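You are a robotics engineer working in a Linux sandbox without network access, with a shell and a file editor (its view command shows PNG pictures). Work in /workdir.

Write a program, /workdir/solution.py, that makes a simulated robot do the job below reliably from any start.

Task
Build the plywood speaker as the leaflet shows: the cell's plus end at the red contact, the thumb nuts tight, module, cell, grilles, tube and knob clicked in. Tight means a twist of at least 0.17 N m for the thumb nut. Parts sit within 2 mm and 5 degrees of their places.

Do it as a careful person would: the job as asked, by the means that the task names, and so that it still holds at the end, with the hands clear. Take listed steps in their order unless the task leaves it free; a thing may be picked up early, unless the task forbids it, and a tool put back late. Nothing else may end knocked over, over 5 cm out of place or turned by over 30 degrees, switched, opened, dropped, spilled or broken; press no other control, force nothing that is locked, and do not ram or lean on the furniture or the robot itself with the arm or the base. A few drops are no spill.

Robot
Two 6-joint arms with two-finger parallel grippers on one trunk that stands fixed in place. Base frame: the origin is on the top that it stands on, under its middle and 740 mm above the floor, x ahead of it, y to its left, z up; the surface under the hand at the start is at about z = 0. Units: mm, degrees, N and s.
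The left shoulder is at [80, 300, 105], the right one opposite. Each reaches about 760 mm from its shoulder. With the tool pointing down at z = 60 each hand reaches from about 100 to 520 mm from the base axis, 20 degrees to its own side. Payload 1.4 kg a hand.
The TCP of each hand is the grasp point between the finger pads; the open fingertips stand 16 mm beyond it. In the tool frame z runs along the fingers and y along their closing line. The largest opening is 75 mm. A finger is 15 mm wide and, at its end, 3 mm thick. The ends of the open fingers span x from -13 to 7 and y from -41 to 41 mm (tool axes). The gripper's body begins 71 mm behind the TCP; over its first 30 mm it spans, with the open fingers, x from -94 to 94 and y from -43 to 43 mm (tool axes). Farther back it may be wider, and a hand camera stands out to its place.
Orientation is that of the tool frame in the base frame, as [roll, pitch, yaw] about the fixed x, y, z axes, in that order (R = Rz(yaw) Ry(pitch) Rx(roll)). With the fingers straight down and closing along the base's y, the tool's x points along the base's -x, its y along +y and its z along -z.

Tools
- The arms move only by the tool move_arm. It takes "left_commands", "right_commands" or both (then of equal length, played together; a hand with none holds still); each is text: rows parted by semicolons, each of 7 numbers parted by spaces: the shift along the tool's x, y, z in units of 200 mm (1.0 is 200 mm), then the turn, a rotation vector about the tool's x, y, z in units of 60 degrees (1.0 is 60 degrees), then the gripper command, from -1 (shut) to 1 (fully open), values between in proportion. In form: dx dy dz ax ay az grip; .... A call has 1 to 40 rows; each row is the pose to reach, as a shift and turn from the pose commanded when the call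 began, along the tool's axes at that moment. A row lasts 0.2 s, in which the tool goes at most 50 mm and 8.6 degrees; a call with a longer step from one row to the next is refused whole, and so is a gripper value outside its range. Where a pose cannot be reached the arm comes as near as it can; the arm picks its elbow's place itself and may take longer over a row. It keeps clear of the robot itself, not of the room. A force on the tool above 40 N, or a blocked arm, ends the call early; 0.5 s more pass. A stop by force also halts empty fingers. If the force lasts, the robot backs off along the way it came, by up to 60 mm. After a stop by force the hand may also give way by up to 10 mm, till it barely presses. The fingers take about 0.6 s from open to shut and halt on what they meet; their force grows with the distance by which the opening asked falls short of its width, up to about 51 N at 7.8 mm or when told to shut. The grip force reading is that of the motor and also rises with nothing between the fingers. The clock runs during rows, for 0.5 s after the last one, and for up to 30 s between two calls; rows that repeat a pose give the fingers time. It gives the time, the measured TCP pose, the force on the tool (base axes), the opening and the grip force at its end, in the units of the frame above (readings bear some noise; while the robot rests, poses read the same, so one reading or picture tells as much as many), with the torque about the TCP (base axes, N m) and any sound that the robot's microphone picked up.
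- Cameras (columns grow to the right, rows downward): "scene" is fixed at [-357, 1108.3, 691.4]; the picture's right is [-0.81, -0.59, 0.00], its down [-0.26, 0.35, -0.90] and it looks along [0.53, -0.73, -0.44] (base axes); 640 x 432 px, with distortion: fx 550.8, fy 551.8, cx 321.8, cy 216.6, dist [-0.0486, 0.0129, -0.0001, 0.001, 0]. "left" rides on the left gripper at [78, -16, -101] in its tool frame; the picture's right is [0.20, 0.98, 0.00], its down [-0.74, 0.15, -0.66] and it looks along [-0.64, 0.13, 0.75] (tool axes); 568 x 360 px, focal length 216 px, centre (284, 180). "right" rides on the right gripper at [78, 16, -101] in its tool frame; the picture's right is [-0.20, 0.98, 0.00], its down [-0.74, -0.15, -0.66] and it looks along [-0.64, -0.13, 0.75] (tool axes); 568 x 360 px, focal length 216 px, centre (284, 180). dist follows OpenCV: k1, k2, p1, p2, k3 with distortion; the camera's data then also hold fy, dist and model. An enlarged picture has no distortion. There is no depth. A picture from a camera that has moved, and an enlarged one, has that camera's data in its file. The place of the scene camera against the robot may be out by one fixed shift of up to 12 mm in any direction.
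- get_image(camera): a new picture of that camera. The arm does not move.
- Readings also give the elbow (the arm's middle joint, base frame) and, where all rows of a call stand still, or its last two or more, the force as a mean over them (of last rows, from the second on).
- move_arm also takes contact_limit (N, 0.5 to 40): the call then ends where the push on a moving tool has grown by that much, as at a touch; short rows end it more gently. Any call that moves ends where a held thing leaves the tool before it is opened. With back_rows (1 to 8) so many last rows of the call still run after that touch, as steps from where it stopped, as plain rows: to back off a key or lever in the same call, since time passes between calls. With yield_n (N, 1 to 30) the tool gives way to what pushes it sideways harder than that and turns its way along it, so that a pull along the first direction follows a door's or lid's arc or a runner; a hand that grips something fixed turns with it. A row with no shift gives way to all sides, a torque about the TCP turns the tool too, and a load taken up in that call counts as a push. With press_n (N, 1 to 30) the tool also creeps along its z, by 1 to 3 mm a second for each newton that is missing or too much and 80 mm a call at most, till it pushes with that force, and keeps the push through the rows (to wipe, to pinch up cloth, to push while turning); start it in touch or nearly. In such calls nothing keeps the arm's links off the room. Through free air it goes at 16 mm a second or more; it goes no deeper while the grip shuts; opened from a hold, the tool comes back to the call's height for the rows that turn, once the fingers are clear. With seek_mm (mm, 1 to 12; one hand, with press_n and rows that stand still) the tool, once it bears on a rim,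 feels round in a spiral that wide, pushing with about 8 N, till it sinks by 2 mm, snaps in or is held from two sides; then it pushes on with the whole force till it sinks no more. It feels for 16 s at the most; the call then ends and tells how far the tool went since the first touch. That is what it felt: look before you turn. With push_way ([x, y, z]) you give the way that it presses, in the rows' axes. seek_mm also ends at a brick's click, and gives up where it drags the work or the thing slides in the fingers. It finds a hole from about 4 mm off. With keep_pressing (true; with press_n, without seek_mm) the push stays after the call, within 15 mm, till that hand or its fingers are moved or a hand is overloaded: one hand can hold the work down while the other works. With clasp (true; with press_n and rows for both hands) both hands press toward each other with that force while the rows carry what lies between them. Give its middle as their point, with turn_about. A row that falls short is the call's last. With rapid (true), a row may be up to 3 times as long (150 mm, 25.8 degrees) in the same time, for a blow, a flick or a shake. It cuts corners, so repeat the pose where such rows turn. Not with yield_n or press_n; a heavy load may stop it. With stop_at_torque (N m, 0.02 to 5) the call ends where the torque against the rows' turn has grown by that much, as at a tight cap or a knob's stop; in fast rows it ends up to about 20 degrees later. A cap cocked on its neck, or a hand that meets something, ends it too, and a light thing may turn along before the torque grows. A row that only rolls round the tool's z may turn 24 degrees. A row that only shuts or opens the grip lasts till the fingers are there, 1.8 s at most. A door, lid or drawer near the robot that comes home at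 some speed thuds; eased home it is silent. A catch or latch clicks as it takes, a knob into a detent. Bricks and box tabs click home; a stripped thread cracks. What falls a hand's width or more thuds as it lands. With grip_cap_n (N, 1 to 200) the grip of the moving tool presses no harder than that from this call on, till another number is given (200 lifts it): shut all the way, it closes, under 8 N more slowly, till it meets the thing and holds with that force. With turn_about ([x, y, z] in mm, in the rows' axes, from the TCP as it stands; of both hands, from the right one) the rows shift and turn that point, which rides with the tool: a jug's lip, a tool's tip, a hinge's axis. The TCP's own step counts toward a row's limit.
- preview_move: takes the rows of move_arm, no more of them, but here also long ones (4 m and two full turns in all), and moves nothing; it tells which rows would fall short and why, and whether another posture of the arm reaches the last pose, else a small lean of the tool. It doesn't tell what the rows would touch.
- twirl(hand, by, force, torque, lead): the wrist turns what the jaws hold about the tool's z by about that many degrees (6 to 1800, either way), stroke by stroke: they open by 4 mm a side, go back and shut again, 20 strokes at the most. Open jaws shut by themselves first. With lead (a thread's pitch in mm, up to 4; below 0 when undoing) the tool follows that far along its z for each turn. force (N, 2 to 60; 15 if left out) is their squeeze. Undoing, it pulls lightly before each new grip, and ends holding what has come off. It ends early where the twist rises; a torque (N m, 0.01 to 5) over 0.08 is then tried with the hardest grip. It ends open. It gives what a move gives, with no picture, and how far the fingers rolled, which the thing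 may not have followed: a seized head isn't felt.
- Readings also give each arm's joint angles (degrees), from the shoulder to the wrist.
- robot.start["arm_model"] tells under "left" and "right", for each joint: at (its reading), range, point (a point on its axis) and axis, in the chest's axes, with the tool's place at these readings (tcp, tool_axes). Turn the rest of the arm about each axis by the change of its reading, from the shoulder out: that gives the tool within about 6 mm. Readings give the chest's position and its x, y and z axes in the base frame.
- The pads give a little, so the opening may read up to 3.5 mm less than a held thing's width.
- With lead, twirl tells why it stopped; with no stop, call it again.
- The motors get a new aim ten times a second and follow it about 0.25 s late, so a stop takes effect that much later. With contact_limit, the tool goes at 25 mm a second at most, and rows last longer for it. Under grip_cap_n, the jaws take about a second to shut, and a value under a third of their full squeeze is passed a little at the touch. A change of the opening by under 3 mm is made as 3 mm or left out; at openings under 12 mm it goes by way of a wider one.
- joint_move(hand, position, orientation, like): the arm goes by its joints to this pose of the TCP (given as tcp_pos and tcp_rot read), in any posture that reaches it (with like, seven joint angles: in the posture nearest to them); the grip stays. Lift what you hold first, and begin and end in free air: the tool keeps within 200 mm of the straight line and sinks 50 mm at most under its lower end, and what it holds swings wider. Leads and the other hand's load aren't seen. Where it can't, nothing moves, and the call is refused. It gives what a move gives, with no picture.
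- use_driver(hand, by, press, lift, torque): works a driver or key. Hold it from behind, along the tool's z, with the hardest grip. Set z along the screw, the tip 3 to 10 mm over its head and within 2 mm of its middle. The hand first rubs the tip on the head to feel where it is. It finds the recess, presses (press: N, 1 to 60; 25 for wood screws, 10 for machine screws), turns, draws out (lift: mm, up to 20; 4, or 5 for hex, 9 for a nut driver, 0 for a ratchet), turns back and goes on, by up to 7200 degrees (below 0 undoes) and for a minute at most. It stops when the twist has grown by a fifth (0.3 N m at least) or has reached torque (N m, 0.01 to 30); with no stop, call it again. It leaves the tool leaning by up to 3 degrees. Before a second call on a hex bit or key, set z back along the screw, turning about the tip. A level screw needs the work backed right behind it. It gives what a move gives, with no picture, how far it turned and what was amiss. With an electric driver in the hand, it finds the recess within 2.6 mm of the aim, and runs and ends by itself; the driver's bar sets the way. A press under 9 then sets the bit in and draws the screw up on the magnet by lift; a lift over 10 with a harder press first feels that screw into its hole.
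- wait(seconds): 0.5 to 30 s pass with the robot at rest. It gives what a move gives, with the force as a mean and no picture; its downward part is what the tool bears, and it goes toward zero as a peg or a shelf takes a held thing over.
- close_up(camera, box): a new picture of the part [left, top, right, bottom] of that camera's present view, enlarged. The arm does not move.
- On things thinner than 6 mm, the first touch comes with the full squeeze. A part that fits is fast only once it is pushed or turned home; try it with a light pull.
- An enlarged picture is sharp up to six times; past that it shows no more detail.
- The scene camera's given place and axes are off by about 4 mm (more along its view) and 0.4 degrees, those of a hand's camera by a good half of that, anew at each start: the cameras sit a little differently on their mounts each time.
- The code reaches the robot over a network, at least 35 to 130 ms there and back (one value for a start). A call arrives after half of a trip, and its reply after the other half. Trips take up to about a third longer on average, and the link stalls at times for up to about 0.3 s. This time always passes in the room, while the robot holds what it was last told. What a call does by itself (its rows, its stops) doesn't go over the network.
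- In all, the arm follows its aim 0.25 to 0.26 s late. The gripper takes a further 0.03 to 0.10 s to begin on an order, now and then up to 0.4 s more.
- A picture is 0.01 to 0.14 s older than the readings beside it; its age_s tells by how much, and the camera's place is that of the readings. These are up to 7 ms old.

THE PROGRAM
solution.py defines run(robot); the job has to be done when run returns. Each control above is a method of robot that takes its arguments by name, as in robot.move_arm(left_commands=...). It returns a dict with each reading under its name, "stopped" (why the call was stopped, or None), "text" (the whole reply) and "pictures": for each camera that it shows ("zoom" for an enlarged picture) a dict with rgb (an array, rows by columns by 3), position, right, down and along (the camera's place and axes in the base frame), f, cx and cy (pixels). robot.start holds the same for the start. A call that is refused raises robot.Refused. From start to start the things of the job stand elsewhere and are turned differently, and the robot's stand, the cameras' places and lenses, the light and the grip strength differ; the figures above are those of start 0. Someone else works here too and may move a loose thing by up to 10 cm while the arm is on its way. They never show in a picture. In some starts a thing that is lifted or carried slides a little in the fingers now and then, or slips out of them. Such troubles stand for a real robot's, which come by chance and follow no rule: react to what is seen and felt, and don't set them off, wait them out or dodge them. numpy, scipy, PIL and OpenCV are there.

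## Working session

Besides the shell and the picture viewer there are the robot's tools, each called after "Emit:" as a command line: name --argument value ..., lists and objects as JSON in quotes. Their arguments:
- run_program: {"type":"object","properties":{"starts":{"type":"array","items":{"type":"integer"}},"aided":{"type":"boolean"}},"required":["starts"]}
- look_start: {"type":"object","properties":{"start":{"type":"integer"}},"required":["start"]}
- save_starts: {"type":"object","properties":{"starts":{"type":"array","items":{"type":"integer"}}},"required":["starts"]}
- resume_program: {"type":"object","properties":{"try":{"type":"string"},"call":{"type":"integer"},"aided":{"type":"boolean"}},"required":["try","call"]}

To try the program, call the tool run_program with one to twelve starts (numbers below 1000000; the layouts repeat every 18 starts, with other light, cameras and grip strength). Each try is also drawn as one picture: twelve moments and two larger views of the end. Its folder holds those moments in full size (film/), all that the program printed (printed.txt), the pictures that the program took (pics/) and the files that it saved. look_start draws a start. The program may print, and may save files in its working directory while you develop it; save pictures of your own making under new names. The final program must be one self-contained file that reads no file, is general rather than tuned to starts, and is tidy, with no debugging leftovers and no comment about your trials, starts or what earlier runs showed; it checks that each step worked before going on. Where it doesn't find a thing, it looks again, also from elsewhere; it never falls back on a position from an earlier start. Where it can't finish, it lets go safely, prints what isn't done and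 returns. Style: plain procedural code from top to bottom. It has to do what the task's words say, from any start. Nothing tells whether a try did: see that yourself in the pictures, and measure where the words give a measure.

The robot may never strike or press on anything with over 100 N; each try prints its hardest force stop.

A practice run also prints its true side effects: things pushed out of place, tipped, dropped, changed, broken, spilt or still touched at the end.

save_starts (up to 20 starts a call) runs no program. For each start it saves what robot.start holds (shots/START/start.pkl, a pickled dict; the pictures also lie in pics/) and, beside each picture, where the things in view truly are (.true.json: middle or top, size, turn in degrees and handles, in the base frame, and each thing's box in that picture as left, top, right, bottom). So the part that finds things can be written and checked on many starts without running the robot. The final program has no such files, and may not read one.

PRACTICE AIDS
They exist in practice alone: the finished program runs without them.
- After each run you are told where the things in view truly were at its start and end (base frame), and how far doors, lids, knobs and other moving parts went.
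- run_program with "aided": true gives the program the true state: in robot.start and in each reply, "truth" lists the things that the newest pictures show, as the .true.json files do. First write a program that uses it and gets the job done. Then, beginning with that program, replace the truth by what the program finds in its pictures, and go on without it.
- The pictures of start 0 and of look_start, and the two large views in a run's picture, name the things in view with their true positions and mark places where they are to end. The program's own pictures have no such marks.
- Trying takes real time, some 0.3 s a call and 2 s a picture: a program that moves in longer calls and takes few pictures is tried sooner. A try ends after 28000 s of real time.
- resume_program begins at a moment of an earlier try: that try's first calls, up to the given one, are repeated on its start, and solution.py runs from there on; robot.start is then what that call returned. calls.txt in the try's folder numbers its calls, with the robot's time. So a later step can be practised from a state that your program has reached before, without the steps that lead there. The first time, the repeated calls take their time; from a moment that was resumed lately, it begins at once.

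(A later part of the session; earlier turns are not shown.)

```bash
cd /workdir && cat src/s78_search.py src/s80_fit_in.py
```

```text
# ---------------------------------------------------------------- looking for what is missing

def view_towards(w, point, tried):
    """A view of a point from the handiest posture that is unlike those tried, or None."""
    ways, solids = [], obstacles(w)
    for hand, arm in w.arms.items():
        ahead = shift(*-apply(arm.mount, [0, -95, 225]))
        poses = np.array([tool(point, yaw, tilt) @ ahead for yaw in range(0, 360, 20) for tilt in (-12, 0, 15, 30, 45)])
        ways.append((*best_pose(arm, solids, poses, 75, 0, [q for other, q in tried if other == hand]), hand))
    _, T, hand = min(ways, key=lambda way: way[0])
    if T is None:
        return None
    park(w, OTHER[hand])
    if w.arms[hand].held is None:
        w.arms[hand].grip = 1.0
    travel(w, hand, joints_for(w.arms[hand], T))
    tried.append((hand, w.arms[hand].q))
    look(w, hand)
    return take_view(w, hand)


def search_spots(w, near):
    """Points to look at: round the given one first, then all over the table."""
    board = w.marks["board"].pose
    wide = sorted(apply(board, [(x, y, 0) for x in (-150, 0, 150) for y in (-400, -200, 0, 200, 400)]),
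                  key=lambda spot: norm(spot[:2] - near[:2]))
    return [np.r_[near[:2] + offset, 11] for offset in ((0, 0), (70, 0), (-70, 0), (0, 80), (0, -80))] + wide


def find_small(w, kind, near):
    """Look for a thing of this kind till one is found that is not yet known."""
    tried = []
    for spot in search_spots(w, near):
        view = view_towards(w, spot, tried)
        sightings = find_in(w, view.pics[1:], kind, rests_of(kind)) if view else []
        sightings = [thing for thing in sightings if thing.merit > -0.2 and not overlaps(w, thing)][:4]
        if view and w.task and w.task.kind == kind and len(tried) < 3:
            sightings.append(new_thing(kind, "cabinet", shift(z=w.task.proud) @ w.task.seat))
        for thing in sightings:
            thing.merit = sight(w, view.hand, thing, 3)
            thing.merit *= sum(norm(middle_of(w, thing) - place) < 10 for place in w.mirages) < 3
        best = max(sightings, key=lambda thing: thing.merit, default=None)
        if best and best.merit > 0.5:
            w.things.append(best)
            return best
    raise Trouble(f"a {kind} is not to be found")


def find_large(w, name):
    """Look for the cabinet or the panel after it has been moved."""
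    thing, tried, views = w.marks[name], [], []
    for spot in search_spots(w, thing.pose[:3, 3])[:8]:
        loosen(w, name, [3, 3, 1, 0.5, 0.5, 2])
        views += filter(None, [view_towards(w, spot, tried)])
        if views and name in look(w, views[-1].hand):
            return
        if len(views) > 1:
            T = scan_large(w, [view.pics[0] for view in views], thing.kind)
            thing.pose = T if T[:3, 0] @ thing.pose[:3, 0] > 0 else T @ TURN_ROUND
            loosen(w, name, [12, 12, 8, 3, 3, 5], forget=True)
            if name in look(w, views[-1].hand):
                replay(w, views)
                if turned_round(w, [pic for view in views for pic in view.pics[1:]], name) > 20:
                    turn_round(w, name)
                return
    raise Trouble(f"the {name} is not to be found")


def find_again(w, thing):
    """Find a thing that has been moved, has fallen or was never where it seemed to be."""
    for name, mark in w.marks.items():
        if mark is thing:
            find_large(w, name)
            return
    w.things = [other for other in w.things if other is not thing]
    w.mirages.append(middle_of(w, thing))
    found = find_small(w, thing.kind, w.mirages[-1])
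    if norm(middle_of(w, found) - w.mirages[-1]) < 10:
        found.shunned = thing.shunned
# ---------------------------------------------------------------- fitting a part into the cabinet

def job(kind, seat, entry, proud, foot, levers, tolerance=0.45, press=None):
    """A part's seat in the cabinet's frame, the heights over it at which the part first meets anything and at
    which it rests till it is pressed, the point that leads the way, how turns weigh against shifts, and for a
    part that clicks the height over its origin and the opening at which fingertips can press on it."""
    return SimpleNamespace(kind=kind, seat=seat, entry=entry, proud=proud, foot=np.array(foot, float), levers=levers,
                           tolerance=tolerance, clear=4.5 if kind == "panel" else 2.5, press=press, thing=None, clicks=0)


def list_jobs():
    """The parts in the leaflet's order."""
    jobs = [job("cell", pose(ry(90), (0, 22, -35)), 16, 3, (0, 0, 0), (0.1, 0.4, 0.3), 0.5, press=(9.1, 0)),
            job("module", shift(0, -24, -20.4), 5, 2, (0, -10, 0), (0.2, 0.3, 0.35), 0.4, press=(12, 7.5))]
    jobs += [job("partition", shift(x, 0, 0), 45.7, 0, (0, 0, -46), (0.6, 0.3, 0.5), 0.35) for x in (44, -44)]
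    jobs += [job("panel", shift(0, 0, 5), 15, 0, (0, 0, -5), (0.5, 0.8, 2.0), 0.6)]
    jobs += [job("nut", shift(123 * a, 40 * b, 20), 10, 4.5, (0, 0, -15), (0.3, 0.3, 0.02)) for a, b in CORNERS]
    jobs += [job("driver", shift(x, 0, 11), 28, 0, (0, 0, -20), (0.4, 0.4, 0.02), 0.8) for x in (84, -84)]
    jobs += [job("grille", shift(x, 0, 15), 6, 2, (0, 0, -10), (0.5, 0.5, 0.02), press=(0, 53)) for x in (84, -84)]
    return jobs + [job("knob", shift(0, -24, 23.3), 12, 2, (0, 0, -16), (0.3, 0.3, 0.02), press=(0, 0)),
                   job("tube", shift(0, 22, 12), 23, 2, (0, 0, -30), (0.3, 0.3, 0.02), press=(0, 21.5))]


def misfit(w, thing, seat, foot):
    """How far the thing's leading point is from where it is in the seat, in the cabinet's axes."""
    return apply(inv(w.marks["cabinet"].pose) @ pose_of(w, thing), foot) - apply(seat, foot)


def watch(w, thing, seat):
    """See the cabinet and the held thing together."""
    hand, cabinet = thing.frame, w.marks["cabinet"]
    seen = "cabinet" in look(w, hand)
    points = np.vstack([corners_of(thing, pose_of(w, thing)), corners_of(thing, cabinet.pose @ seat)])
    pic = zoom_on(w, hand, points, 14, 3.5)
    if not (track(w, pic, "cabinet") or seen or thing.kind == "panel"):
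        raise Gone(cabinet)
    measure_held(w, hand, pic)


def tool_for(w, thing, seat, height):
    """The tool's pose when the held thing is so high over its seat."""
    return w.marks["cabinet"].pose @ shift(z=height) @ seat @ inv(thing.pose)


def approach(w, thing, task, seat):
    """Bring the held thing over its seat; the panel, which hides the cabinet, comes in from the side."""
    hand, arm = thing.frame, w.arms[thing.frame]
    if thing.kind != "panel":
        travel(w, hand, raised(arm, joints_for(arm, tool_for(w, thing, seat, task.entry + 4)), 8))
        watch(w, thing, seat)
        return
    travel(w, hand, joints_for(arm, tool_for(w, thing, shift(y=55) @ seat, 34)))
    for aside, height in ((55, 32), (26, 28)):
        straight(w, hand, tool_for(w, thing, shift(y=aside) @ seat, height))
        if "cabinet" not in look(w, hand):
            raise Gone(w.marks["cabinet"])
        watch(w, thing, seat)
    straight(w, hand, tool_for(w, thing, seat, 25))


def line_up(w, thing, task, seat):
    """Hold the thing where a short swing of the shoulder takes it into its opening, correcting by sight."""
    hand, arm = thing.frame, w.arms[thing.frame]
    swing = np.eye(6)[1] * task.clear / jacobian(hand, arm.q)[2, 1]
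    foot = apply(thing.pose, task.foot)
    for n in range(5):
        goal = true_tool(arm, joints_for(arm, tool_for(w, thing, seat, task.entry)) + swing)
        if n and norm((apply(goal, foot) - apply(true_tool(arm), foot)) * [1, 1, 0.4]) < task.tolerance:
            return
        settle(w, hand, goal, task.tolerance, foot, task.levers)
        watch(w, thing, seat)


def led_by(arm, step):
    """A step of the joints with the lead that their friction asks for."""
    return step + np.clip(step / 0.3, -1, 1) * arm.drag.mean(0)


def sink(w, hand, T, force):
    """Lead the tool down to pose T, and lean on it with this force."""
    arm = w.arms[hand]
    step = joints_for(arm, T) - arm.q
    lead = led_by(arm, step) - step + pressing(arm, force)
    parts = np.linspace(0, 1, int(norm(T[:3, 3] - true_tool(arm)[:3, 3]) / 4) + 3)[1:]
    send(w, hand, [at_rest(arm, arm.q) + step * part + lead * min(2 * part, 1) for part in [*parts, 1]])


def shake(w, hand, size, force):
    """Bearing down lightly, move the tool a little to and fro, so that the thing finds its opening."""
    arm, aims = w.arms[hand], []
    middle, J = at_rest(arm, arm.q) + pressing(arm, force), jacobian(hand, arm.q)
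    for way in ([1, 0, 0, 0, 0, 0], [0, 1, 0, 0, 0, 0], [0.7, 0.7, 0, 0, 0, 0.4], [0.7, -0.7, 0, 0, 0, -0.4]):
        step = led_by(arm, np.linalg.solve(J, np.multiply(way, size)))
        aims += [middle + step * part for part in (0.8, 1, -0.8, -1)]
    send(w, hand, aims + [middle] * 2)


def push(w, hand, force):
    """Press straight down, the force rising smoothly."""
    arm = w.arms[hand]
    start, end = arm.aim, at_rest(arm, arm.q) + pressing(arm, force)
    return send(w, hand, [start + (end - start) * part for part in (0.25, 0.5, 0.75, 1, 1)])


def clicked(w, task):
    return task.press is not None and w.clicks > task.clicks


def lower_in(w, thing, task, seat):
    """Lead the lined-up thing down till it bears on its seat, shaking it where it catches."""
    hand, shakes = thing.frame, 0
    dip(w, hand, task.clear + 2.5)
    for _ in range(14):
        height = misfit(w, thing, seat, task.foot)[2]
        if height < task.proud + 0.5:
            break
        step = min(height + 1, 4 if height > task.entry - 7 else 14)
        sink(w, hand, tool_for(w, thing, seat, height - step), 1.5)
        reached = misfit(w, thing, seat, task.foot)[2]
        if reached > max(height - 0.5 * step, task.proud + 0.5):
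            if shakes == 2:
                break
            shakes += 1
            shake(w, hand, 0.2 + 0.5 * shakes, 3)
    relax(w, hand)
    if clicked(w, task):
        return True
    watch(w, thing, seat)
    return misfit(w, thing, seat, task.foot)[2] < task.proud + 1.5


def lead_in(w, thing, task, seat):
    """Lead the held thing into its seat; where it catches, draw it back and try a little to the side."""
    hand = thing.frame
    approach(w, thing, task, seat)
    for x, y in ((0, 0), (0, 0), (0.7, 0), (-0.7, 0), (0, 0.7), (0, -0.7)):
        line_up(w, thing, task, shift(x, y) @ seat)
        if lower_in(w, thing, task, seat):
            return
        straight(w, hand, tool_for(w, thing, seat, task.entry + task.clear + 2))
        watch(w, thing, seat)
    thing.shunned.append(w.arms[hand].q)
    raise Trouble(f"the {thing.kind} does not go into its place")


def push_home(w, hand, task):
    """Push harder and harder till the part clicks; one without a click only needs a light push."""
    for force in (6, 12, 18, 24, 30, 35, 39, 54) if task.press else (6, 12):
        if clicked(w, task) or push(w, hand, force):
            break
    relax(w, hand)


def sight_in_seat(w, hand, thing, doubt):
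    """Measure a part that has been put in; it counts as gone only when looks from elsewhere miss it too."""
    if sight(w, hand, thing, doubt) or sight(w, hand, thing, 5):
        thing.misses = 0
        return
    thing.shunned.append(w.arms[hand].q)
    thing.misses += 1
    raise Gone(thing) if thing.misses > 2 else Trouble(f"the {thing.kind} is not seen in its place")


def hover_over(w, thing, poses, gap, hands=tuple(SIDE)):
    """Bring a hand over the best of these tool poses, given in the thing's frame, and see the thing from there."""
    solids = obstacles(w, [thing])
    ways = [(*best_pose(w.arms[hand], solids, pose_of(w, thing) @ poses, gap, 15, thing.shunned), hand) for hand in hands]
    _, T, hand = min(ways, key=lambda way: way[0])
    if T is None:
        raise Trouble(f"no hand reaches the {thing.kind}")
    arm, relation = w.arms[hand], inv(pose_of(w, thing)) @ T
    park(w, OTHER[hand])
    arm.grip = max(gap, 38) / 37.5 - 1
    travel(w, hand, raised(arm, joints_for(arm, T), 32))
    sight_in_seat(w, hand, thing, 2.5)
    return hand, pose_of(w, thing) @ relation


def press_on(w, task):
    """Press a part that lies in its seat with the fingertips."""
    thing, (top, gap) = task.thing, task.press or (0, 0)
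    T, along = pose_of(w, thing), heading(w.marks["cabinet"].pose[:3, 0])
    yaws = {"cell": (0, 90, 180, 270), "module": (0, 90, 180, 270), "partition": (0, 180)}.get(thing.kind, range(0, 360, 15))
    poses = [inv(T) @ tool(T[:3, 3] + [0, 0, top + 16], along + yaw) @ shift(-1.3) for yaw in yaws]
    hand, T = hover_over(w, thing, np.array(poses), gap)
    open_to(w, hand, gap)
    straight(w, hand, shift(z=3) @ T)
    settle(w, hand, shift(z=3) @ T, 0.6, (0, 0, 16), (0.3, 0.3, 0.1))
    dip(w, hand, 5)
    push_home(w, hand, task)
    thing.shunned.append(w.arms[hand].q)
    rise(w, hand, 32)
    open_to(w, hand, max(gap, 38))
    sight(w, hand, thing, 2)


def close_cabinet(w):
    """With its panel on, the cabinet is known by another shape, and what lies inside is out of sight."""
    w.marks.pop("panel").done = True
    w.marks["cabinet"].kind = "speaker"
    w.things = [thing for thing in w.things if not thing.done]
```

```bash
cd /workdir && cat src/s85_nuts.py src/s90_run.py src/s35_filter.py
```

```text
# ---------------------------------------------------------------- screwing the nuts down

PITCH, TIGHT = 0.8, 0.17


def turned(axis, T, angle):
    """Tool pose T turned clockwise, as seen from above, about the z axis of a pose."""
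    return axis @ pose(rz(-angle)) @ inv(axis) @ T


def turn_margin(arm, T):
    q = joints_for(arm, T)
    return min(room(q) - 1.5, 105 - abs(q[5]), own_gap(arm.hand, q, hand_points(40)) - 8)


def free_turn(arm, axis, T, way):
    """How far the tool can turn from pose T about the axis, clockwise (1) or back (-1)."""
    angle, before = 0, turn_margin(arm, T)
    while angle < 220:
        margin = turn_margin(arm, turned(axis, T, way * (angle + 5)))
        if margin < min(before, 0):
            break
        angle, before = angle + 5, margin
    return angle


def sweep(w, hand, axis, T, angle, pace, drop=0.0, force=0.0, **options):
    """Turn the tool from pose T about the axis, following a thread down by drop and bearing on it."""
    arm = w.arms[hand]
    path = [joints_for(arm, shift(z=-drop * part) @ turned(axis, T, angle * part)) for part in eased(int(abs(angle) / pace) + 3)]
    return follow(w, hand, path, pressing(arm, force), **options)


def nut_axis(w, nut):
    return pose(w.marks["cabinet"].pose[:3, :3], pose_of(w, nut)[:3, 3])


def turning_grips(w, nut):
    """Tool poses, in the nut's frame, that lie in about the longest stroke that either hand can make."""
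    axis, strokes = nut_axis(w, nut), []
    for arm, yaw in itertools.product(w.arms.values(), range(0, 360, 30)):
        T = tool(axis[:3, 3] + [0, 0, 5], yaw)
        if turn_margin(arm, T) > 0:
            strokes.append((free_turn(arm, axis, T, 1) + free_turn(arm, axis, T, -1), arm.hand, inv(pose_of(w, nut)) @ T))
    if not strokes:
        raise Trouble("no hand can turn the nut")
    longest, hand, _ = max(strokes, key=lambda stroke: stroke[0])
    return hand, np.array([T for angle, other, T in strokes if other == hand and angle > longest - 15])


def regrip(w, hand, nut, way=1):
    """Open the fingers, wind them up for a stroke this way, and grip the nut again where it is seen."""
    arm = w.arms[hand]
    open_to(w, hand, 38)
    if not arm.sure:
        resync(w, hand)
    axis, T = nut_axis(w, nut), true_tool(arm)
    sweep(w, hand, axis, T, -way * free_turn(arm, axis, T, -way), 7.5)
    loosen(w, "cabinet", [1.5, 1.5, 0, 0, 0, 0.8])
    sight_in_seat(w, hand, nut, 1.5)
    T = tool(pose_of(w, nut)[:3, 3] + [0, 0, 5], heading(-true_tool(arm)[:3, 0]))
    settle(w, hand, T, 0.7, (0, 0, 10), (0.3, 0.3, 0.02))
    open_to(w, hand, 0)
    if abs(arm.gap - 20.7) > 2.5:
        raise Trouble("the fingers missed the nut")


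def stroke(w, hand, nut, way, **options):
    """Turn the gripped nut as far as the arm can. Returns the angle, and whether the twist rose."""
    arm = w.arms[hand]
    axis, T = nut_axis(w, nut), true_tool(arm)
    angle = way * free_turn(arm, axis, T, way)
    stiff = sweep(w, hand, axis, T, angle, 7.5, angle * PITCH / 360, 2, **options)
    return abs(to_vector(inv(T) @ true_tool(arm))[5]), bool(stiff)


def twist_on(w, hand):
    """The clockwise twist that the hand holds (N m): the lower of the reading and of what the wrist's lag shows."""
    arm = w.arms[hand]
    lag = SIDE[hand] * (arm.q - arm.aim)[5] - DRAG[0, 5]
    return min(w.reading[hand + "_moment"][2], math.degrees(lag * STIFFNESS[5]) / 1000)


def tighten(w, hand, nut):
    """Turn the gripped nut on in small steps, till it holds twice the twist asked. Returns the twist reached."""
    arm, cabinet = w.arms[hand], w.marks["cabinet"]
    axis, T, before = nut_axis(w, nut), true_tool(arm), heading(cabinet.pose[:3, 0])
    twists = [0.0]
    for angle in range(6, min(free_turn(arm, axis, T, 1), 130), 6):
        step = joints_for(arm, turned(axis, T, angle)) - arm.q
        send(w, hand, [at_rest(arm, arm.q) + led_by(arm, step) + pressing(arm, 3)] * 5)
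        twists.append(twist_on(w, hand))
        if min(twists[-2:]) > 2 * TIGHT or angle > 40 and max(twists) < 0.1:
            break
        if twists[-1] > 1.3 * TIGHT:
            loosen(w, "cabinet", [1, 1, 0, 0, 0, 1.5])
            look(w, hand)
            if abs(wrap(heading(cabinet.pose[:3, 0]) - before)) > 3:
                break
    relax(w, hand)
    return np.mean(sorted(twists)[-2:])


def screw_down(w, task):
    """Turn the nut that sits on its stud down and tight, with the hand that has the longer stroke."""
    nut = task.thing
    hand, poses = turning_grips(w, nut)
    _, T = hover_over(w, nut, poses, 38, hands=[hand])
    straight(w, hand, T)
    total, heights, stiff = 0, [], False
    while total < 3300:
        regrip(w, hand, nut)
        heights.append(misfit(w, nut, task.seat, (0, 0, 0))[2])
        if stiff and tighten(w, hand, nut) > 1.4 * TIGHT:
            if min(heights[-3:]) < 2:
                open_to(w, hand, 38)
                rise(w, hand, 32)
                return
            regrip(w, hand, nut, -1)
            stroke(w, hand, nut, -1)
            raise Trouble("the nut jams before it is down")
        angle, stiff = stroke(w, hand, nut, 1, stop_at_torque=0.15)
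        total += max(angle, 50)
    raise Trouble("the nut does not get tight")
# ---------------------------------------------------------------- the job

def held_thing(w):
    return next((arm.held for arm in w.arms.values() if arm.held), None)


def next_part(w, task):
    """The loose thing of the task's kind that lies nearest to its seat."""
    goal = apply(w.marks["cabinet"].pose, task.seat[:3, 3])
    loose = [thing for thing in w.things if thing.kind == task.kind and not thing.done]
    return min(loose, key=lambda thing: norm(middle_of(w, thing) - goal)) if loose else find_small(w, task.kind, goal)


def fetch(w, task):
    """Get a part into a hand in a way that lets it go into its seat. Returns it, and the seat as it will lie there."""
    cabinet = w.marks["cabinet"]
    for _ in range(8):
        thing, stops = held_thing(w), None
        if thing is None:
            thing = next_part(w, task)
            plan = plan_move(w, thing, [cabinet.pose @ task.seat], task.entry + 4)
            if not take(w, thing, plan):
                continue
            stops = plan.stops
        cost, T = way_to_put(w, thing, [cabinet.pose @ task.seat], task.entry + 4)
        if stops and way_to_put(w, thing, stops, 10)[1] is not None:
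            set_down(w, thing, stops)
        elif cost < 25:
            return thing, inv(cabinet.pose) @ T
        else:
            put_aside(w, thing)
    raise Trouble(f"no grip takes the {task.kind} to its place")


def height_in_seat(w, task, thing):
    """How high a thing stands over the task's seat, or None if it does not lie in it."""
    T = inv(w.marks["cabinet"].pose) @ pose_of(w, thing)
    off = T[:3, 3] - task.seat[:3, 3]
    inside = norm(off[:2]) < 4.5 and off[2] < task.proud + 4 and angle_between(T[:3, 2], task.seat[:3, 2]) < 10
    return off[2] if inside and thing.kind == task.kind and thing.frame not in SIDE else None


def install(w, task):
    """Put one part in its place and make it fast; after a trouble this goes on where it was."""
    if task.thing is None:
        task.thing = next((thing for thing in w.things if height_in_seat(w, task, thing) is not None), None)
    if task.thing is None:
        thing, seat = fetch(w, task)
        hand = thing.frame
        lead_in(w, thing, task, seat)
        if thing.kind != "nut":
            push_home(w, hand, task)
        task.thing, thing.shunned = thing, []
        let_go(w, hand, "cabinet")
        if thing.kind != "panel":
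            sight(w, hand, thing, 2)
    if task.kind == "panel":
        close_cabinet(w)
        return
    for _ in range(4):
        height = height_in_seat(w, task, task.thing)
        if clicked(w, task):
            return
        if height is None:
            task.thing = None
            raise Trouble(f"the {task.kind} does not sit in its place")
        if task.kind == "nut":
            screw_down(w, task)
            return
        if task.press is None and height < 1.6:
            return
        press_on(w, task)
    raise Trouble(f"the {task.kind} does not go home")


def clear_hands(w):
    """Lift the hands off the work. Returns a thing that has slipped from the fingers, if any."""
    lost = None
    for hand, arm in w.arms.items():
        if arm.held and abs(arm.gap - arm.held.width) > 4.5:
            lost, arm.held = arm.held, None
            set_pose(w, lost, pose_of(w, lost), "base" if lost.kind in LANDMARKS else "board")
        if true_tool(arm)[2, 3] < 135:
            relax(w, hand)
            if arm.held is None and arm.grip < -0.99:
                open_to(w, hand, arm.gap + 14)
            rise(w, hand, min(50, 140 - true_tool(arm)[2, 3]))
    return lost


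def persist(w, step, *arguments):
    """Do a step; after a trouble lift the hands, find what is missing and try again."""
    missing = []
    for attempt in range(10):
        try:
            if attempt:
                missing += filter(None, [clear_hands(w)])
            while missing:
                find_again(w, missing.pop())
            step(w, *arguments)
            return
        except Trouble as trouble:
            print("trouble:", trouble)
            if isinstance(trouble, Gone):
                missing.append(trouble.thing)
                for task in arguments:
                    task.thing = None if task.thing is trouble.thing else task.thing
    raise Trouble("too many troubles")


def find_the_rest(w):
    """Look for what the survey has missed; what stays hidden is looked for again when its turn comes."""
    for kind in SMALL_KINDS:
        for _ in range(KINDS[kind][0] - sum(thing.kind == kind for thing in w.things)):
            try:
                find_small(w, kind, w.marks["board"].pose[:3, 3])
            except Trouble as trouble:
                print("trouble:", trouble)


def leave(w):
    """Put down what is still held and take both hands away."""
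    for _ in range(3):
        try:
            clear_hands(w)
            if held_thing(w):
                put_aside(w, held_thing(w))
            for hand in SIDE:
                park(w, hand)
            return
        except Trouble as trouble:
            print("trouble:", trouble)
    print("Not done: taking the hands clear")


def build(w, jobs):
    try:
        if not w.surveyed:
            persist(w, survey)
            find_the_rest(w)
            persist(w, place_cabinet)
        while jobs:
            w.task, jobs[0].clicks = jobs[0], w.clicks
            persist(w, install, jobs[0])
            jobs.pop(0).thing.done = True
    except Trouble as trouble:
        print(f"Stopped: {trouble}. Not done:", ", ".join(task.kind for task in jobs))
    leave(w)


def run(robot):
    build(new_world(robot), list_jobs())
# ---------------------------------------------------------------- learning the arms' errors from landmarks

SLOTS = {"left": slice(0, 41), "right": slice(41, 82), "board": slice(82, 88), "cabinet": slice(88, 94),
         "panel": slice(94, 100)}
FIT_FLOOR = np.diag(np.square([0.15, 0.15, 0.15, 0.06, 0.06, 0.06]))


def new_world(robot):
    """All that the program knows: the arms, the things found and one covariance for arms and landmarks."""
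    w = SimpleNamespace(robot=robot, reading=robot.start, arms={}, things=[], marks={}, cov=np.eye(100),
                        surveyed=False, clicks=0, mirages=[], task=None)
    for hand in SIDE:
        T = read_pose(robot.start, hand)
        q = inverse(hand, T)
        w.arms[hand] = SimpleNamespace(hand=hand, q=q, aim=q, sure=False, play=np.zeros(6), grip=1.0, gap=75.0,
                                       held=None, balance=None, errors=ERROR_MEAN.copy(), drag=DRAG.copy(),
                                       mount=inv(T) @ picture_pose(robot.start["pictures"][hand]))
        w.cov[SLOTS[hand], SLOTS[hand]] = np.diag(ERROR_SIGMA ** 2)
    return w


def call(w, control, **arguments):
    """Use one of the robot's controls, and count the clicks that are heard."""
    try:
        reply = getattr(w.robot, control)(**arguments)
    except w.robot.Refused as refusal:
        for arm in w.arms.values():
            arm.aim, arm.sure = arm.q, False
        raise Trouble(f"{control} was refused: {refusal}") from refusal
    heard = reply["text"].partition("heard:")[2].partition("\n")[0]
    w.clicks += "snap" in heard or "click" in heard
    return reply


def take_reading(w, reading):
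    """Note the joints; the part of an arm's error that no model explains changes as the arm moves."""
    w.reading = reading
    for hand, arm in w.arms.items():
        q = inverse(hand, read_pose(reading, hand))
        kept = math.exp(-np.maximum(np.abs(q - arm.q) - 0.1, 0).sum() / 25)
        arm.play = np.clip(arm.play + (q - arm.q) / BACKLASH, -1, 1)
        arm.q, arm.gap = q, reading[hand + "_finger_gap"]
        stray = np.arange(100)[SLOTS[hand]][STRAY]
        arm.errors[STRAY] *= kept
        w.cov[stray] *= kept
        w.cov[:, stray] *= kept
        w.cov[stray, stray] += (1 - kept ** 2) * ERROR_SIGMA[STRAY] ** 2
    return reading


def loosen(w, name, sigmas, forget=False):
    """A landmark may have moved by so much; with forget, nothing else is known of it."""
    if forget:
        w.cov[SLOTS[name]] = 0
        w.cov[:, SLOTS[name]] = 0
    w.cov[SLOTS[name], SLOTS[name]] += np.diag(np.square(sigmas))


def expected(w, arm, name):
    """The pose in the camera's frame of a landmark or of the fingers, and its derivatives by the unknowns."""
    def seen(errors):
        if name == "fingers":
            return inv(camera_mount(arm, errors))
        return inv(true_camera(arm, errors)) @ w.marks[name].pose

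    guess, H = seen(arm.errors), np.zeros((6, 100))
    back = inv(guess)
    moved = np.array([back @ seen(arm.errors + 0.01 * e) for e in np.eye(41)])
    H[:3, SLOTS[arm.hand]] = moved[:, :3, 3].T * 100
    H[3:, SLOTS[arm.hand]] = Rotation.from_matrix(moved[:, :3, :3]).as_rotvec(degrees=True).T * 100
    if name != "fingers":
        H[:, SLOTS[name]] = np.eye(6)
    return guess, H


def fit_noise(found):
    return inv(found["info"] / 4 + 1e-6 * np.eye(6)) + FIT_FLOOR


def learn(w, arm, name, found):
    """One iterated Kalman step with a landmark's fit."""
    errors = {hand: other.errors for hand, other in w.arms.items()}
    poses = {key: thing.pose for key, thing in w.marks.items()}
    step = np.zeros(100)
    for _ in range(2):
        guess, H = expected(w, arm, name)
        gain = w.cov @ H.T @ inv(H @ w.cov @ H.T + fit_noise(found))
        step = gain @ (to_vector(inv(guess) @ found["T"]) + H @ step)
        for hand, other in w.arms.items():
            other.errors = errors[hand] + step[SLOTS[hand]]
        for key, thing in w.marks.items():
            thing.pose = poses[key] @ from_vector(step[SLOTS[key]])
    rest = np.eye(100) - gain @ H
    w.cov = rest @ w.cov @ rest.T + gain @ fit_noise(found) @ gain.T
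```

```bash
cd /workdir && cat src/s60_see.py src/s65_survey.py
```

```text
# ---------------------------------------------------------------- seeing

def new_thing(kind, frame="base", T=np.eye(4)):
    return SimpleNamespace(kind=kind, frame=frame, pose=T, merit=0.0, done=False, shunned=[], misses=0)


def frame_pose(w, frame):
    if frame in SIDE:
        return true_tool(w.arms[frame])
    return np.eye(4) if frame == "base" else pose_of(w, w.marks[frame])


def pose_of(w, thing):
    """A thing's pose in the base frame; it is kept in the frame of the board, cabinet or hand that has it."""
    return frame_pose(w, thing.frame) @ thing.pose


def set_pose(w, thing, T, frame):
    thing.frame, thing.pose = frame, inv(frame_pose(w, frame)) @ T


def take_picture(w, hand, box=None):
    """A picture, or a close-up, with where its camera truly was and what the fingers hid."""
    arm = w.arms[hand]
    if box is None:
        pic = call(w, "get_image", camera=hand)["pictures"][hand]
    else:
        pic = call(w, "close_up", camera=hand, box=[float(v) for v in box])["pictures"]["zoom"]
    return dict(pic, hand=hand, balance=arm.balance, camera=true_camera(arm),
                fingers=(fingers_shape(arm.gap), inv(camera_mount(arm)), 0.8))


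def zoom_on(w, hand, points, margin=8.0, most=3.6):
    """A close-up of these points of the base frame, or None if they are not in view."""
    seen = apply(inv(true_camera(w.arms[hand])), points)
    uv = seen[:, :2] / np.maximum(seen[:, 2:], 1) * 216 + [284, 180]
    pad = margin * 216 / max(np.median(seen[:, 2]), 40)
    low, high = np.clip(uv.min(0) - pad, 0, [568, 360]), np.clip(uv.max(0) + pad, 0, [568, 360])
    if (high - low).min() < 2 * pad:
        return None
    size = np.array([568, 360]) * max(((high - low) / [568, 360]).max(), 1 / most)
    corner = np.clip((low + high - size) / 2, 0, [568, 360] - size)
    return take_picture(w, hand, np.r_[corner, corner + size])


def bounds(shape):
    corners = np.vstack(shape["corners"])
    middle = (corners.min(0) + corners.max(0)) / 2
    return middle, norm(corners - middle, axis=1).max()


def blockers(w, pic, shape, T, thing=None):
    """The fingers and the other things that may hide a shape at pose T in the camera's frame."""
    to_camera, found = inv(pic["camera"]), [pic["fingers"]]
    middle, radius = bounds(shape)
    target = apply(T, middle)
    for other in w.things:
        U = to_camera @ pose_of(w, other)
        centre, size = bounds(SHAPES[other.kind])
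        centre = apply(U, centre)
        cone = sum(math.degrees(math.asin(min(1, r / norm(c)))) for r, c in ((radius, target), (size, centre)))
        if other is not thing and angle_between(centre, target) < cone:
            found.append((SHAPES[other.kind], U, -0.6 if other.kind in ("board", "speaker") else 0.3))
    return found


def colour_share(pic, shape, T, hiders):
    """How well the picture has the shape's colours where they should show."""
    eye, matches = inv(T)[:3, 3], []
    for colour, points, normals in shape["patches"]:
        uv = np.round(project(pic, apply(T, points))).astype(int)
        keep = (uv >= 0).all(1) & (uv < pic["rgb"].shape[1::-1]).all(1)
        keep &= ((eye - points) * normals).sum(1) > 0.25 * norm(eye - points, axis=1)
        keep &= ~hidden(shape["solids"], eye, points + 2.5 * normals, -0.5)
        for other, U, margin in hiders:
            keep &= ~hidden(other["solids"], inv(U)[:3, 3], apply(inv(U) @ T, points), margin)
        matches += list(colour_map(pic, colour)[uv[keep, 1], uv[keep, 0]])
    return float(np.mean(matches)) if matches else 0.5


def fit_thing(w, pic, thing, T, spread):
    """Fit a thing near pose T of the base frame; the result also holds the pose found there."""
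    camera, shape = pic["camera"], SHAPES[thing.kind]
    guess = inv(camera) @ T
    hiders = blockers(w, pic, shape, guess, thing)
    if thing.kind in ROUND:
        spread = spread * np.outer(*[[1, 1, 1, 1, 1, 0.01]] * 2)
    found = fit(pic, shape, guess, spread, hiders, 5 if thing.kind in SMALL_KINDS else 1)
    off = to_vector(inv(guess) @ found["T"])
    found["pose"], found["strain"] = camera @ found["T"], math.sqrt(off @ inv(spread) @ off)
    found["colour"] = colour_share(pic, shape, found["T"], hiders)
    return found


def spread_for(T, sigmas):
    """A covariance in the frame of pose T from sigmas along and about the base axes."""
    R = np.kron(np.eye(2), T[:3, :3])
    return R.T @ np.diag(np.square(sigmas)) @ R


def calibrate_fingers(w, hand):
    """See where the open fingers stand in the hand's camera."""
    arm = w.arms[hand]
    pic = take_picture(w, hand, (160, 90, 408, 247))
    guess, H = expected(w, arm, "fingers")
    found = fit(pic, fingers_shape(arm.gap), guess, H @ w.cov @ H.T + 4 * FIT_FLOOR)
    if found["share"] > 0.35:
        learn(w, arm, "fingers", found)


def track(w, pic, name):
    """Fit a landmark where it is expected and learn from that. None: too little of it is in view."""
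    arm, thing = w.arms[pic["hand"]], w.marks[name]
    guess, H = expected(w, arm, name)
    shape, pic["camera"] = SHAPES[thing.kind], true_camera(arm)
    if len(visible_edges(pic, shape, guess, blockers(w, pic, shape, guess, thing))[0]) < 40:
        return None
    doubt = H @ w.cov @ H.T
    found = fit_thing(w, pic, thing, thing.pose, 2 * doubt + np.diag(np.square([0.7, 0.7, 0.7, 0.3, 0.3, 0.3])))
    off = to_vector(inv(guess) @ found["T"])
    surprise = off @ inv(doubt + fit_noise(found)) @ off
    good = found["share"] > (0.3 if name == "board" else 0.42) and found["count"] > 25 and surprise < 60
    if good:
        learn(w, arm, name, found)
        pic["camera"] = true_camera(arm)
    return good


def ground_height(w, xy):
    """The height of the mat or the table at these places."""
    if "board" not in w.marks:
        return np.zeros(len(xy))
    board = w.marks["board"].pose
    on_board = np.abs((xy - board[:2, 3]) @ board[:2, :2]) < [160, 360]
    return np.where(on_board.all(1), board[2, 3], 0.0)


def covered(w, pic, kinds):
    """A mask of what the gripper and the known things of these kinds cover in the picture."""
    mask = np.zeros(pic["rgb"].shape[:2], np.uint8)
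    placed = [pic["fingers"][:2]]
    placed += [(SHAPES[t.kind], inv(pic["camera"]) @ pose_of(w, t)) for t in w.things if t.kind in kinds]
    for shape, T in placed:
        for corners in shape["corners"]:
            seen = apply(T, corners)
            if seen[:, 2].max() > 20:
                outline = np.clip(project(pic, seen), -20000, 20000).astype(np.int32)
                cv2.fillConvexPoly(mask, cv2.convexHull(outline), 1)
    return cv2.dilate(mask, np.ones((5, 5), np.uint8))


def look_up(pic, image, seen):
    """The image's values at points of the camera's frame; -1 outside the picture."""
    uv = project(pic, seen).astype(np.float32)
    flat = np.round(uv).astype(np.int32)
    inside = (flat >= 0).all(-1) & (flat < image.shape[::-1]).all(-1)
    return np.where(inside, image[flat[..., 1] * inside, flat[..., 0] * inside], -1)


def colour_votes(pic, shape, maps, R, places):
    """For the shape turned by R at each place: its patches' summed match, and how many show and should."""
    origins = apply(inv(pic["camera"]), places).astype(np.float32)
    R = (pic["camera"][:3, :3].T @ R).astype(np.float32)
    votes = np.zeros((3, len(places)))
    for colour, points, normals in shape["patches"]:
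        values = look_up(pic, maps[colour], origins[:, None] + points.astype(np.float32) @ R.T)
        facing = origins @ (normals @ R.T).T < -0.25 * norm(origins, axis=1, keepdims=True)
        votes += [(facing * values.clip(0, 1)).sum(1), (facing & (values >= 0)).sum(1), facing.sum(1)]
    return votes


def masked_maps(pic, shape, unseen):
    return {colour: np.where(unseen, -1, colour_map(pic, colour)) for colour, _, _ in shape["patches"]}


def ground_grid(w, area, step):
    places = np.mgrid[area[0]:area[1]:step, area[2]:area[3]:step].reshape(2, -1).T
    return np.c_[places, ground_height(w, places)]


def scan_large(w, pics, kind):
    """The pose at which these pictures together best show the board's, cabinet's or panel's colours."""
    shape, height = SHAPES[kind], KINDS[kind.replace("speaker", "cabinet")][2][0][1]
    places = ground_grid(w, (200, 440, -200, 240) if kind == "board" else (100, 520, -240, 280), 10)
    places[:, 2] = 11 * (kind != "board") + height
    maps = [masked_maps(pic, shape, covered(w, pic, []) | (~colour_map(pic, "plain") & (kind == "board"))) for pic in pics]
    best = (-1.0, None)
    for yaws in (np.arange(-3, 4, 3) if kind == "board" else np.arange(0, 180, 12), np.arange(-9, 10, 3)):
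        if best[1] is not None:
            places, yaws = best[1][:3, 3] + np.mgrid[-16:17:4, -16:17:4, :1].reshape(3, -1).T, yaws + heading(best[1][:, 0])
        for yaw in yaws:
            match, shown, full = sum(colour_votes(pic, shape, m, rz(yaw), places) for pic, m in zip(pics, maps))
            scores = (match - 0.62 * shown) / np.sqrt(shown + 0.05 * full + 1)
            if scores.max() > best[0]:
                best = (scores.max(), pose(rz(yaw), places[scores.argmax()]))
    return best[1]


def scan_small(w, pic, kind, rests):
    """Poses on the mat or table at which the picture has this kind's colours, the best first."""
    shape, main = SHAPES[kind], SHAPES[kind]["patches"][0][0]
    middle, radius = bounds(shape)
    unseen = covered(w, pic, [k for k in SHAPES if k != "board"])
    if main == "wood":
        for point in apply(inv(pic["camera"]) @ w.marks["board"].pose, frame_points(158, 358, -4, 4)):
            cv2.circle(unseen, project(pic, point).clip(-999, 1999).astype(int), int(8 * pic["f"] / max(point[2], 60)), 1, -1)
    maps = masked_maps(pic, shape, unseen)
    from_main = cv2.distanceTransform((cv2.blur(maps[main], (5, 5)) < 0.5).astype(np.uint8), cv2.DIST_L2, 3)
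    grid = ground_grid(w, (60, 620, -560, 600), 3 if radius < 25 else 4)
    grid = grid[apply(inv(w.marks["board"].pose), grid)[:, 0] < 225]
    ways = np.array([rz(a)[:, 0] for a in range(0, 360, 30)])
    results = []
    for tilt, height in rests:
        places = grid + [0, 0, height]
        centres = apply(inv(pic["camera"]), places + [0, 0, (ry(tilt) @ middle)[2]])
        gaps = look_up(pic, from_main, centres) * centres[:, 2] / pic["f"]
        places = places[(gaps >= 0) & (gaps < 12) & (centres[:, 2] > 0)]
        turn = 360 if tilt % 180 else KINDS[kind][1]
        for yaw in np.arange(0, max(turn, 1), 15 if turn < 360 or tilt != 19 else 45) if len(places) else ():
            R = rz(yaw) @ ry(tilt)
            match, shown, full = colour_votes(pic, shape, maps, R, places)
            scores = match / np.maximum(shown, 0.8 * np.maximum(full, 1))
            top = np.flatnonzero(scores > 0.6)
            outline = apply(inv(pic["camera"]), places[top, None] + np.vstack(shape["corners"])[::2] @ R.T)
            outmost = np.argmax(outline / outline[..., 2:] @ ways.T, axis=1)
            halo = np.take_along_axis(outline, outmost[..., None], axis=1) + 4 * ways
            scores = scores[top] - 0.6 * look_up(pic, maps[main], halo).clip(0, 1).mean(1)
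            results += [(scores[k], pose(R, places[top[k]])) for k in np.argsort(-scores)[:40] if scores[k] > 0.55]
    best = []
    for score, T in sorted(results, key=lambda result: -result[0]):
        rivals = [U for _, U in best if norm(U[:2, 3] - T[:2, 3]) < radius]
        if len(best) < 8 and len(rivals) < 2 and all(norm(to_vector(inv(U) @ T)[3:]) > 17 for U in rivals):
            best.append((score, T))
    return [T for _, T in best]
# ---------------------------------------------------------------- finding the things

LANDMARKS = ("board", "panel", "cabinet")
SMALL_KINDS = [kind for kind in KINDS if kind not in LANDMARKS]
TILES = ((0, 0, 300, 190), (268, 0, 568, 190))
TURN_ROUND = pose(rz(180))
# Views of the left hand as x, y, z, yaw and tilt; the right hand's are their mirror images.
VIEWS = ((215, 140, 166, -20, 0), (300, 90, 150, -55, 8), (380, 200, 150, 0, 8), (390, 350, 150, 20, 8),
         (300, 270, 160, 0, 0), (215, 290, 160, 0, -12))
PARKED = (240, 370, 160, 10, 0)


def add_landmark(w, name, T):
    w.marks[name] = new_thing(name, "base", T)
    w.things.append(w.marks[name])
    loosen(w, name, {"board": [18, 18, 0.3, 0.02, 0.02, 2], "panel": [15, 15, 4, 0.08, 0.08, 5],
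                     "cabinet": [15, 15, 3, 2, 2, 5]}[name], forget=True)


def turned_round(w, pics, name):
    """Evidence that a landmark stands the other way round than is thought."""
    thing, evidence = w.marks[name], 0.0
    shape = SHAPES[thing.kind]
    for pic in pics:
        guess = inv(pic["camera"]) @ thing.pose
        hiders = blockers(w, pic, shape, guess, thing)
        for sign, T in ((-1, guess), (1, guess @ TURN_ROUND)):
            found = refine(pic, shape, T, T, np.diag([2, 2, 2, 20, 20, 20.0]), hiders, (1.5, 1.0))
            evidence += sign * found["count"] * (1 - 0.45 / max(found["share"], 0.01))
    return evidence


def turn_round(w, name):
    w.marks[name].pose = w.marks[name].pose @ TURN_ROUND
    signs = np.ones(100)
    signs[SLOTS[name]] = [-1, -1, 1, -1, -1, 1]
    w.cov = w.cov * np.outer(signs, signs)


def merit_of(found):
    return found["share"] * found["colour"] * min(1.0, 4.5 / max(found["strain"], 1)) ** 2


def middle_of(w, thing):
    return apply(pose_of(w, thing), bounds(SHAPES[thing.kind])[0])


def overlaps(w, thing):
    """Whether a thing would have its middle inside a known thing."""
    others = [t for t in w.things if t is not thing and t.kind != "board"]
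    return any((planes[:, :3] @ apply(inv(pose_of(w, t)), middle_of(w, thing)) + planes[:, 3]).max() < 3
               for t in others for planes in SHAPES[t.kind]["solids"])


def evidence_for(w, pics, thing):
    """What all the pictures that should show the thing say for it (above 0) or against it."""
    T, shape, total = pose_of(w, thing), SHAPES[thing.kind], 0.0
    for pic in pics:
        guess = inv(pic["camera"]) @ T
        shown = len(visible_edges(pic, shape, guess, blockers(w, pic, shape, guess, thing))[0])
        if shown > 40:
            found = fit_thing(w, pic, thing, T, spread_for(T, [2.5, 2.5, 1.5, 1.5, 1.5, 3]))
            total += min(shown / 120, 1) * (merit_of(found) - 0.52)
    return total


def find_in(w, pics, kind, rests):
    """Things of this kind that the pictures show and that are not yet known, the surest first."""
    sightings, distinct = [], []
    for pic in pics:
        for T in scan_small(w, pic, kind, rests):
            thing = new_thing(kind)
            found = fit_thing(w, pic, thing, T, spread_for(T, [4, 4, 1.5, 2.5, 2.5, 8]))
            set_pose(w, thing, found["pose"], "board")
            sightings.append((merit_of(found) * min(found["count"], 250) ** 0.3, thing))
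    for _, thing in sorted(sightings, key=lambda sighting: -sighting[0]):
        gaps = [norm(middle_of(w, thing) - middle_of(w, other)) for other in distinct]
        if min(gaps, default=99) > 5 and sum(gap < 20 for gap in gaps) < 2 and len(distinct) < KINDS[kind][0] * 2 + 5:
            distinct.append(thing)
            thing.merit = evidence_for(w, pics, thing)
    return sorted(distinct, key=lambda thing: -thing.merit)


def adopt(w, sightings):
    """Take on the surest sightings, as far as things of their kinds are missing."""
    for thing in sorted(sightings, key=lambda thing: -thing.merit):
        known = sum(other.kind == thing.kind for other in w.things)
        if thing.merit > 0.05 and known < KINDS[thing.kind][0] and not overlaps(w, thing):
            set_pose(w, thing, at_ease(w, thing, pose_of(w, thing)), "board")
            w.things.append(thing)


def replay(w, views):
    """Learn from the landmarks in pictures that were taken earlier, and note where their cameras were."""
    now, plays = w.reading, {hand: arm.play for hand, arm in w.arms.items()}
    for view in views:
        take_reading(w, view.reading)
        w.arms[view.hand].play = view.play
        for name in LANDMARKS[::-1]:
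            track(w, view.pics[0], name)
        view.camera = inv(w.marks["board"].pose) @ true_camera(w.arms[view.hand])
    take_reading(w, now)
    for hand, arm in w.arms.items():
        arm.play = plays[hand]
    for view in views:
        for pic in view.pics:
            pic["camera"] = w.marks["board"].pose @ view.camera


def study_views(w, views):
    """Find the board, panel and cabinet in these views, and learn the arms' errors from them."""
    for name in LANDMARKS:
        add_landmark(w, name, scan_large(w, [view.pics[0] for view in views], name))
    first_doubt = w.cov.copy()
    replay(w, views)
    for name in ("panel", "cabinet"):
        if turned_round(w, [pic for view in views for pic in view.pics[1:]], name) > 0:
            turn_round(w, name)
    w.cov = 0.9 * w.cov + 0.1 * first_doubt
    replay(w, views[::-1])
    replay(w, views)


def view_pose(hand, view):
    x, y, z, yaw, tilt = view
    return tool((x, y * SIDE[hand], z), yaw * SIDE[hand], tilt)


def park(w, hand):
    arm = w.arms[hand]
    goal = joints_for(arm, view_pose(hand, PARKED))
    if np.abs(goal - arm.q).max() > 5:
        travel(w, hand, goal)


def take_view(w, hand):
    arm, wide = w.arms[hand], take_picture(w, hand)
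    if arm.balance is None:
        arm.balance = wide["balance"] = white_balance(wide)
    return SimpleNamespace(hand=hand, reading=w.reading, play=arm.play,
                           pics=[wide] + [take_picture(w, hand, box) for box in TILES])


def survey(w):
    """Look over the whole board with both hands and find all that belongs to the job."""
    views = []
    for hand, arm in w.arms.items():
        for view in VIEWS:
            travel(w, hand, joints_for(arm, view_pose(hand, view)))
            if view is VIEWS[0]:
                calibrate_fingers(w, hand)
            views.append(take_view(w, hand))
        park(w, hand)
    study_views(w, views)
    w.surveyed = True
    tiles = [pic for view in views for pic in view.pics[1:]]
    for kinds in (SMALL_KINDS[:5], SMALL_KINDS[5:]):
        adopt(w, [thing for kind in kinds for thing in find_in(w, tiles, kind, KINDS[kind][2])])
```

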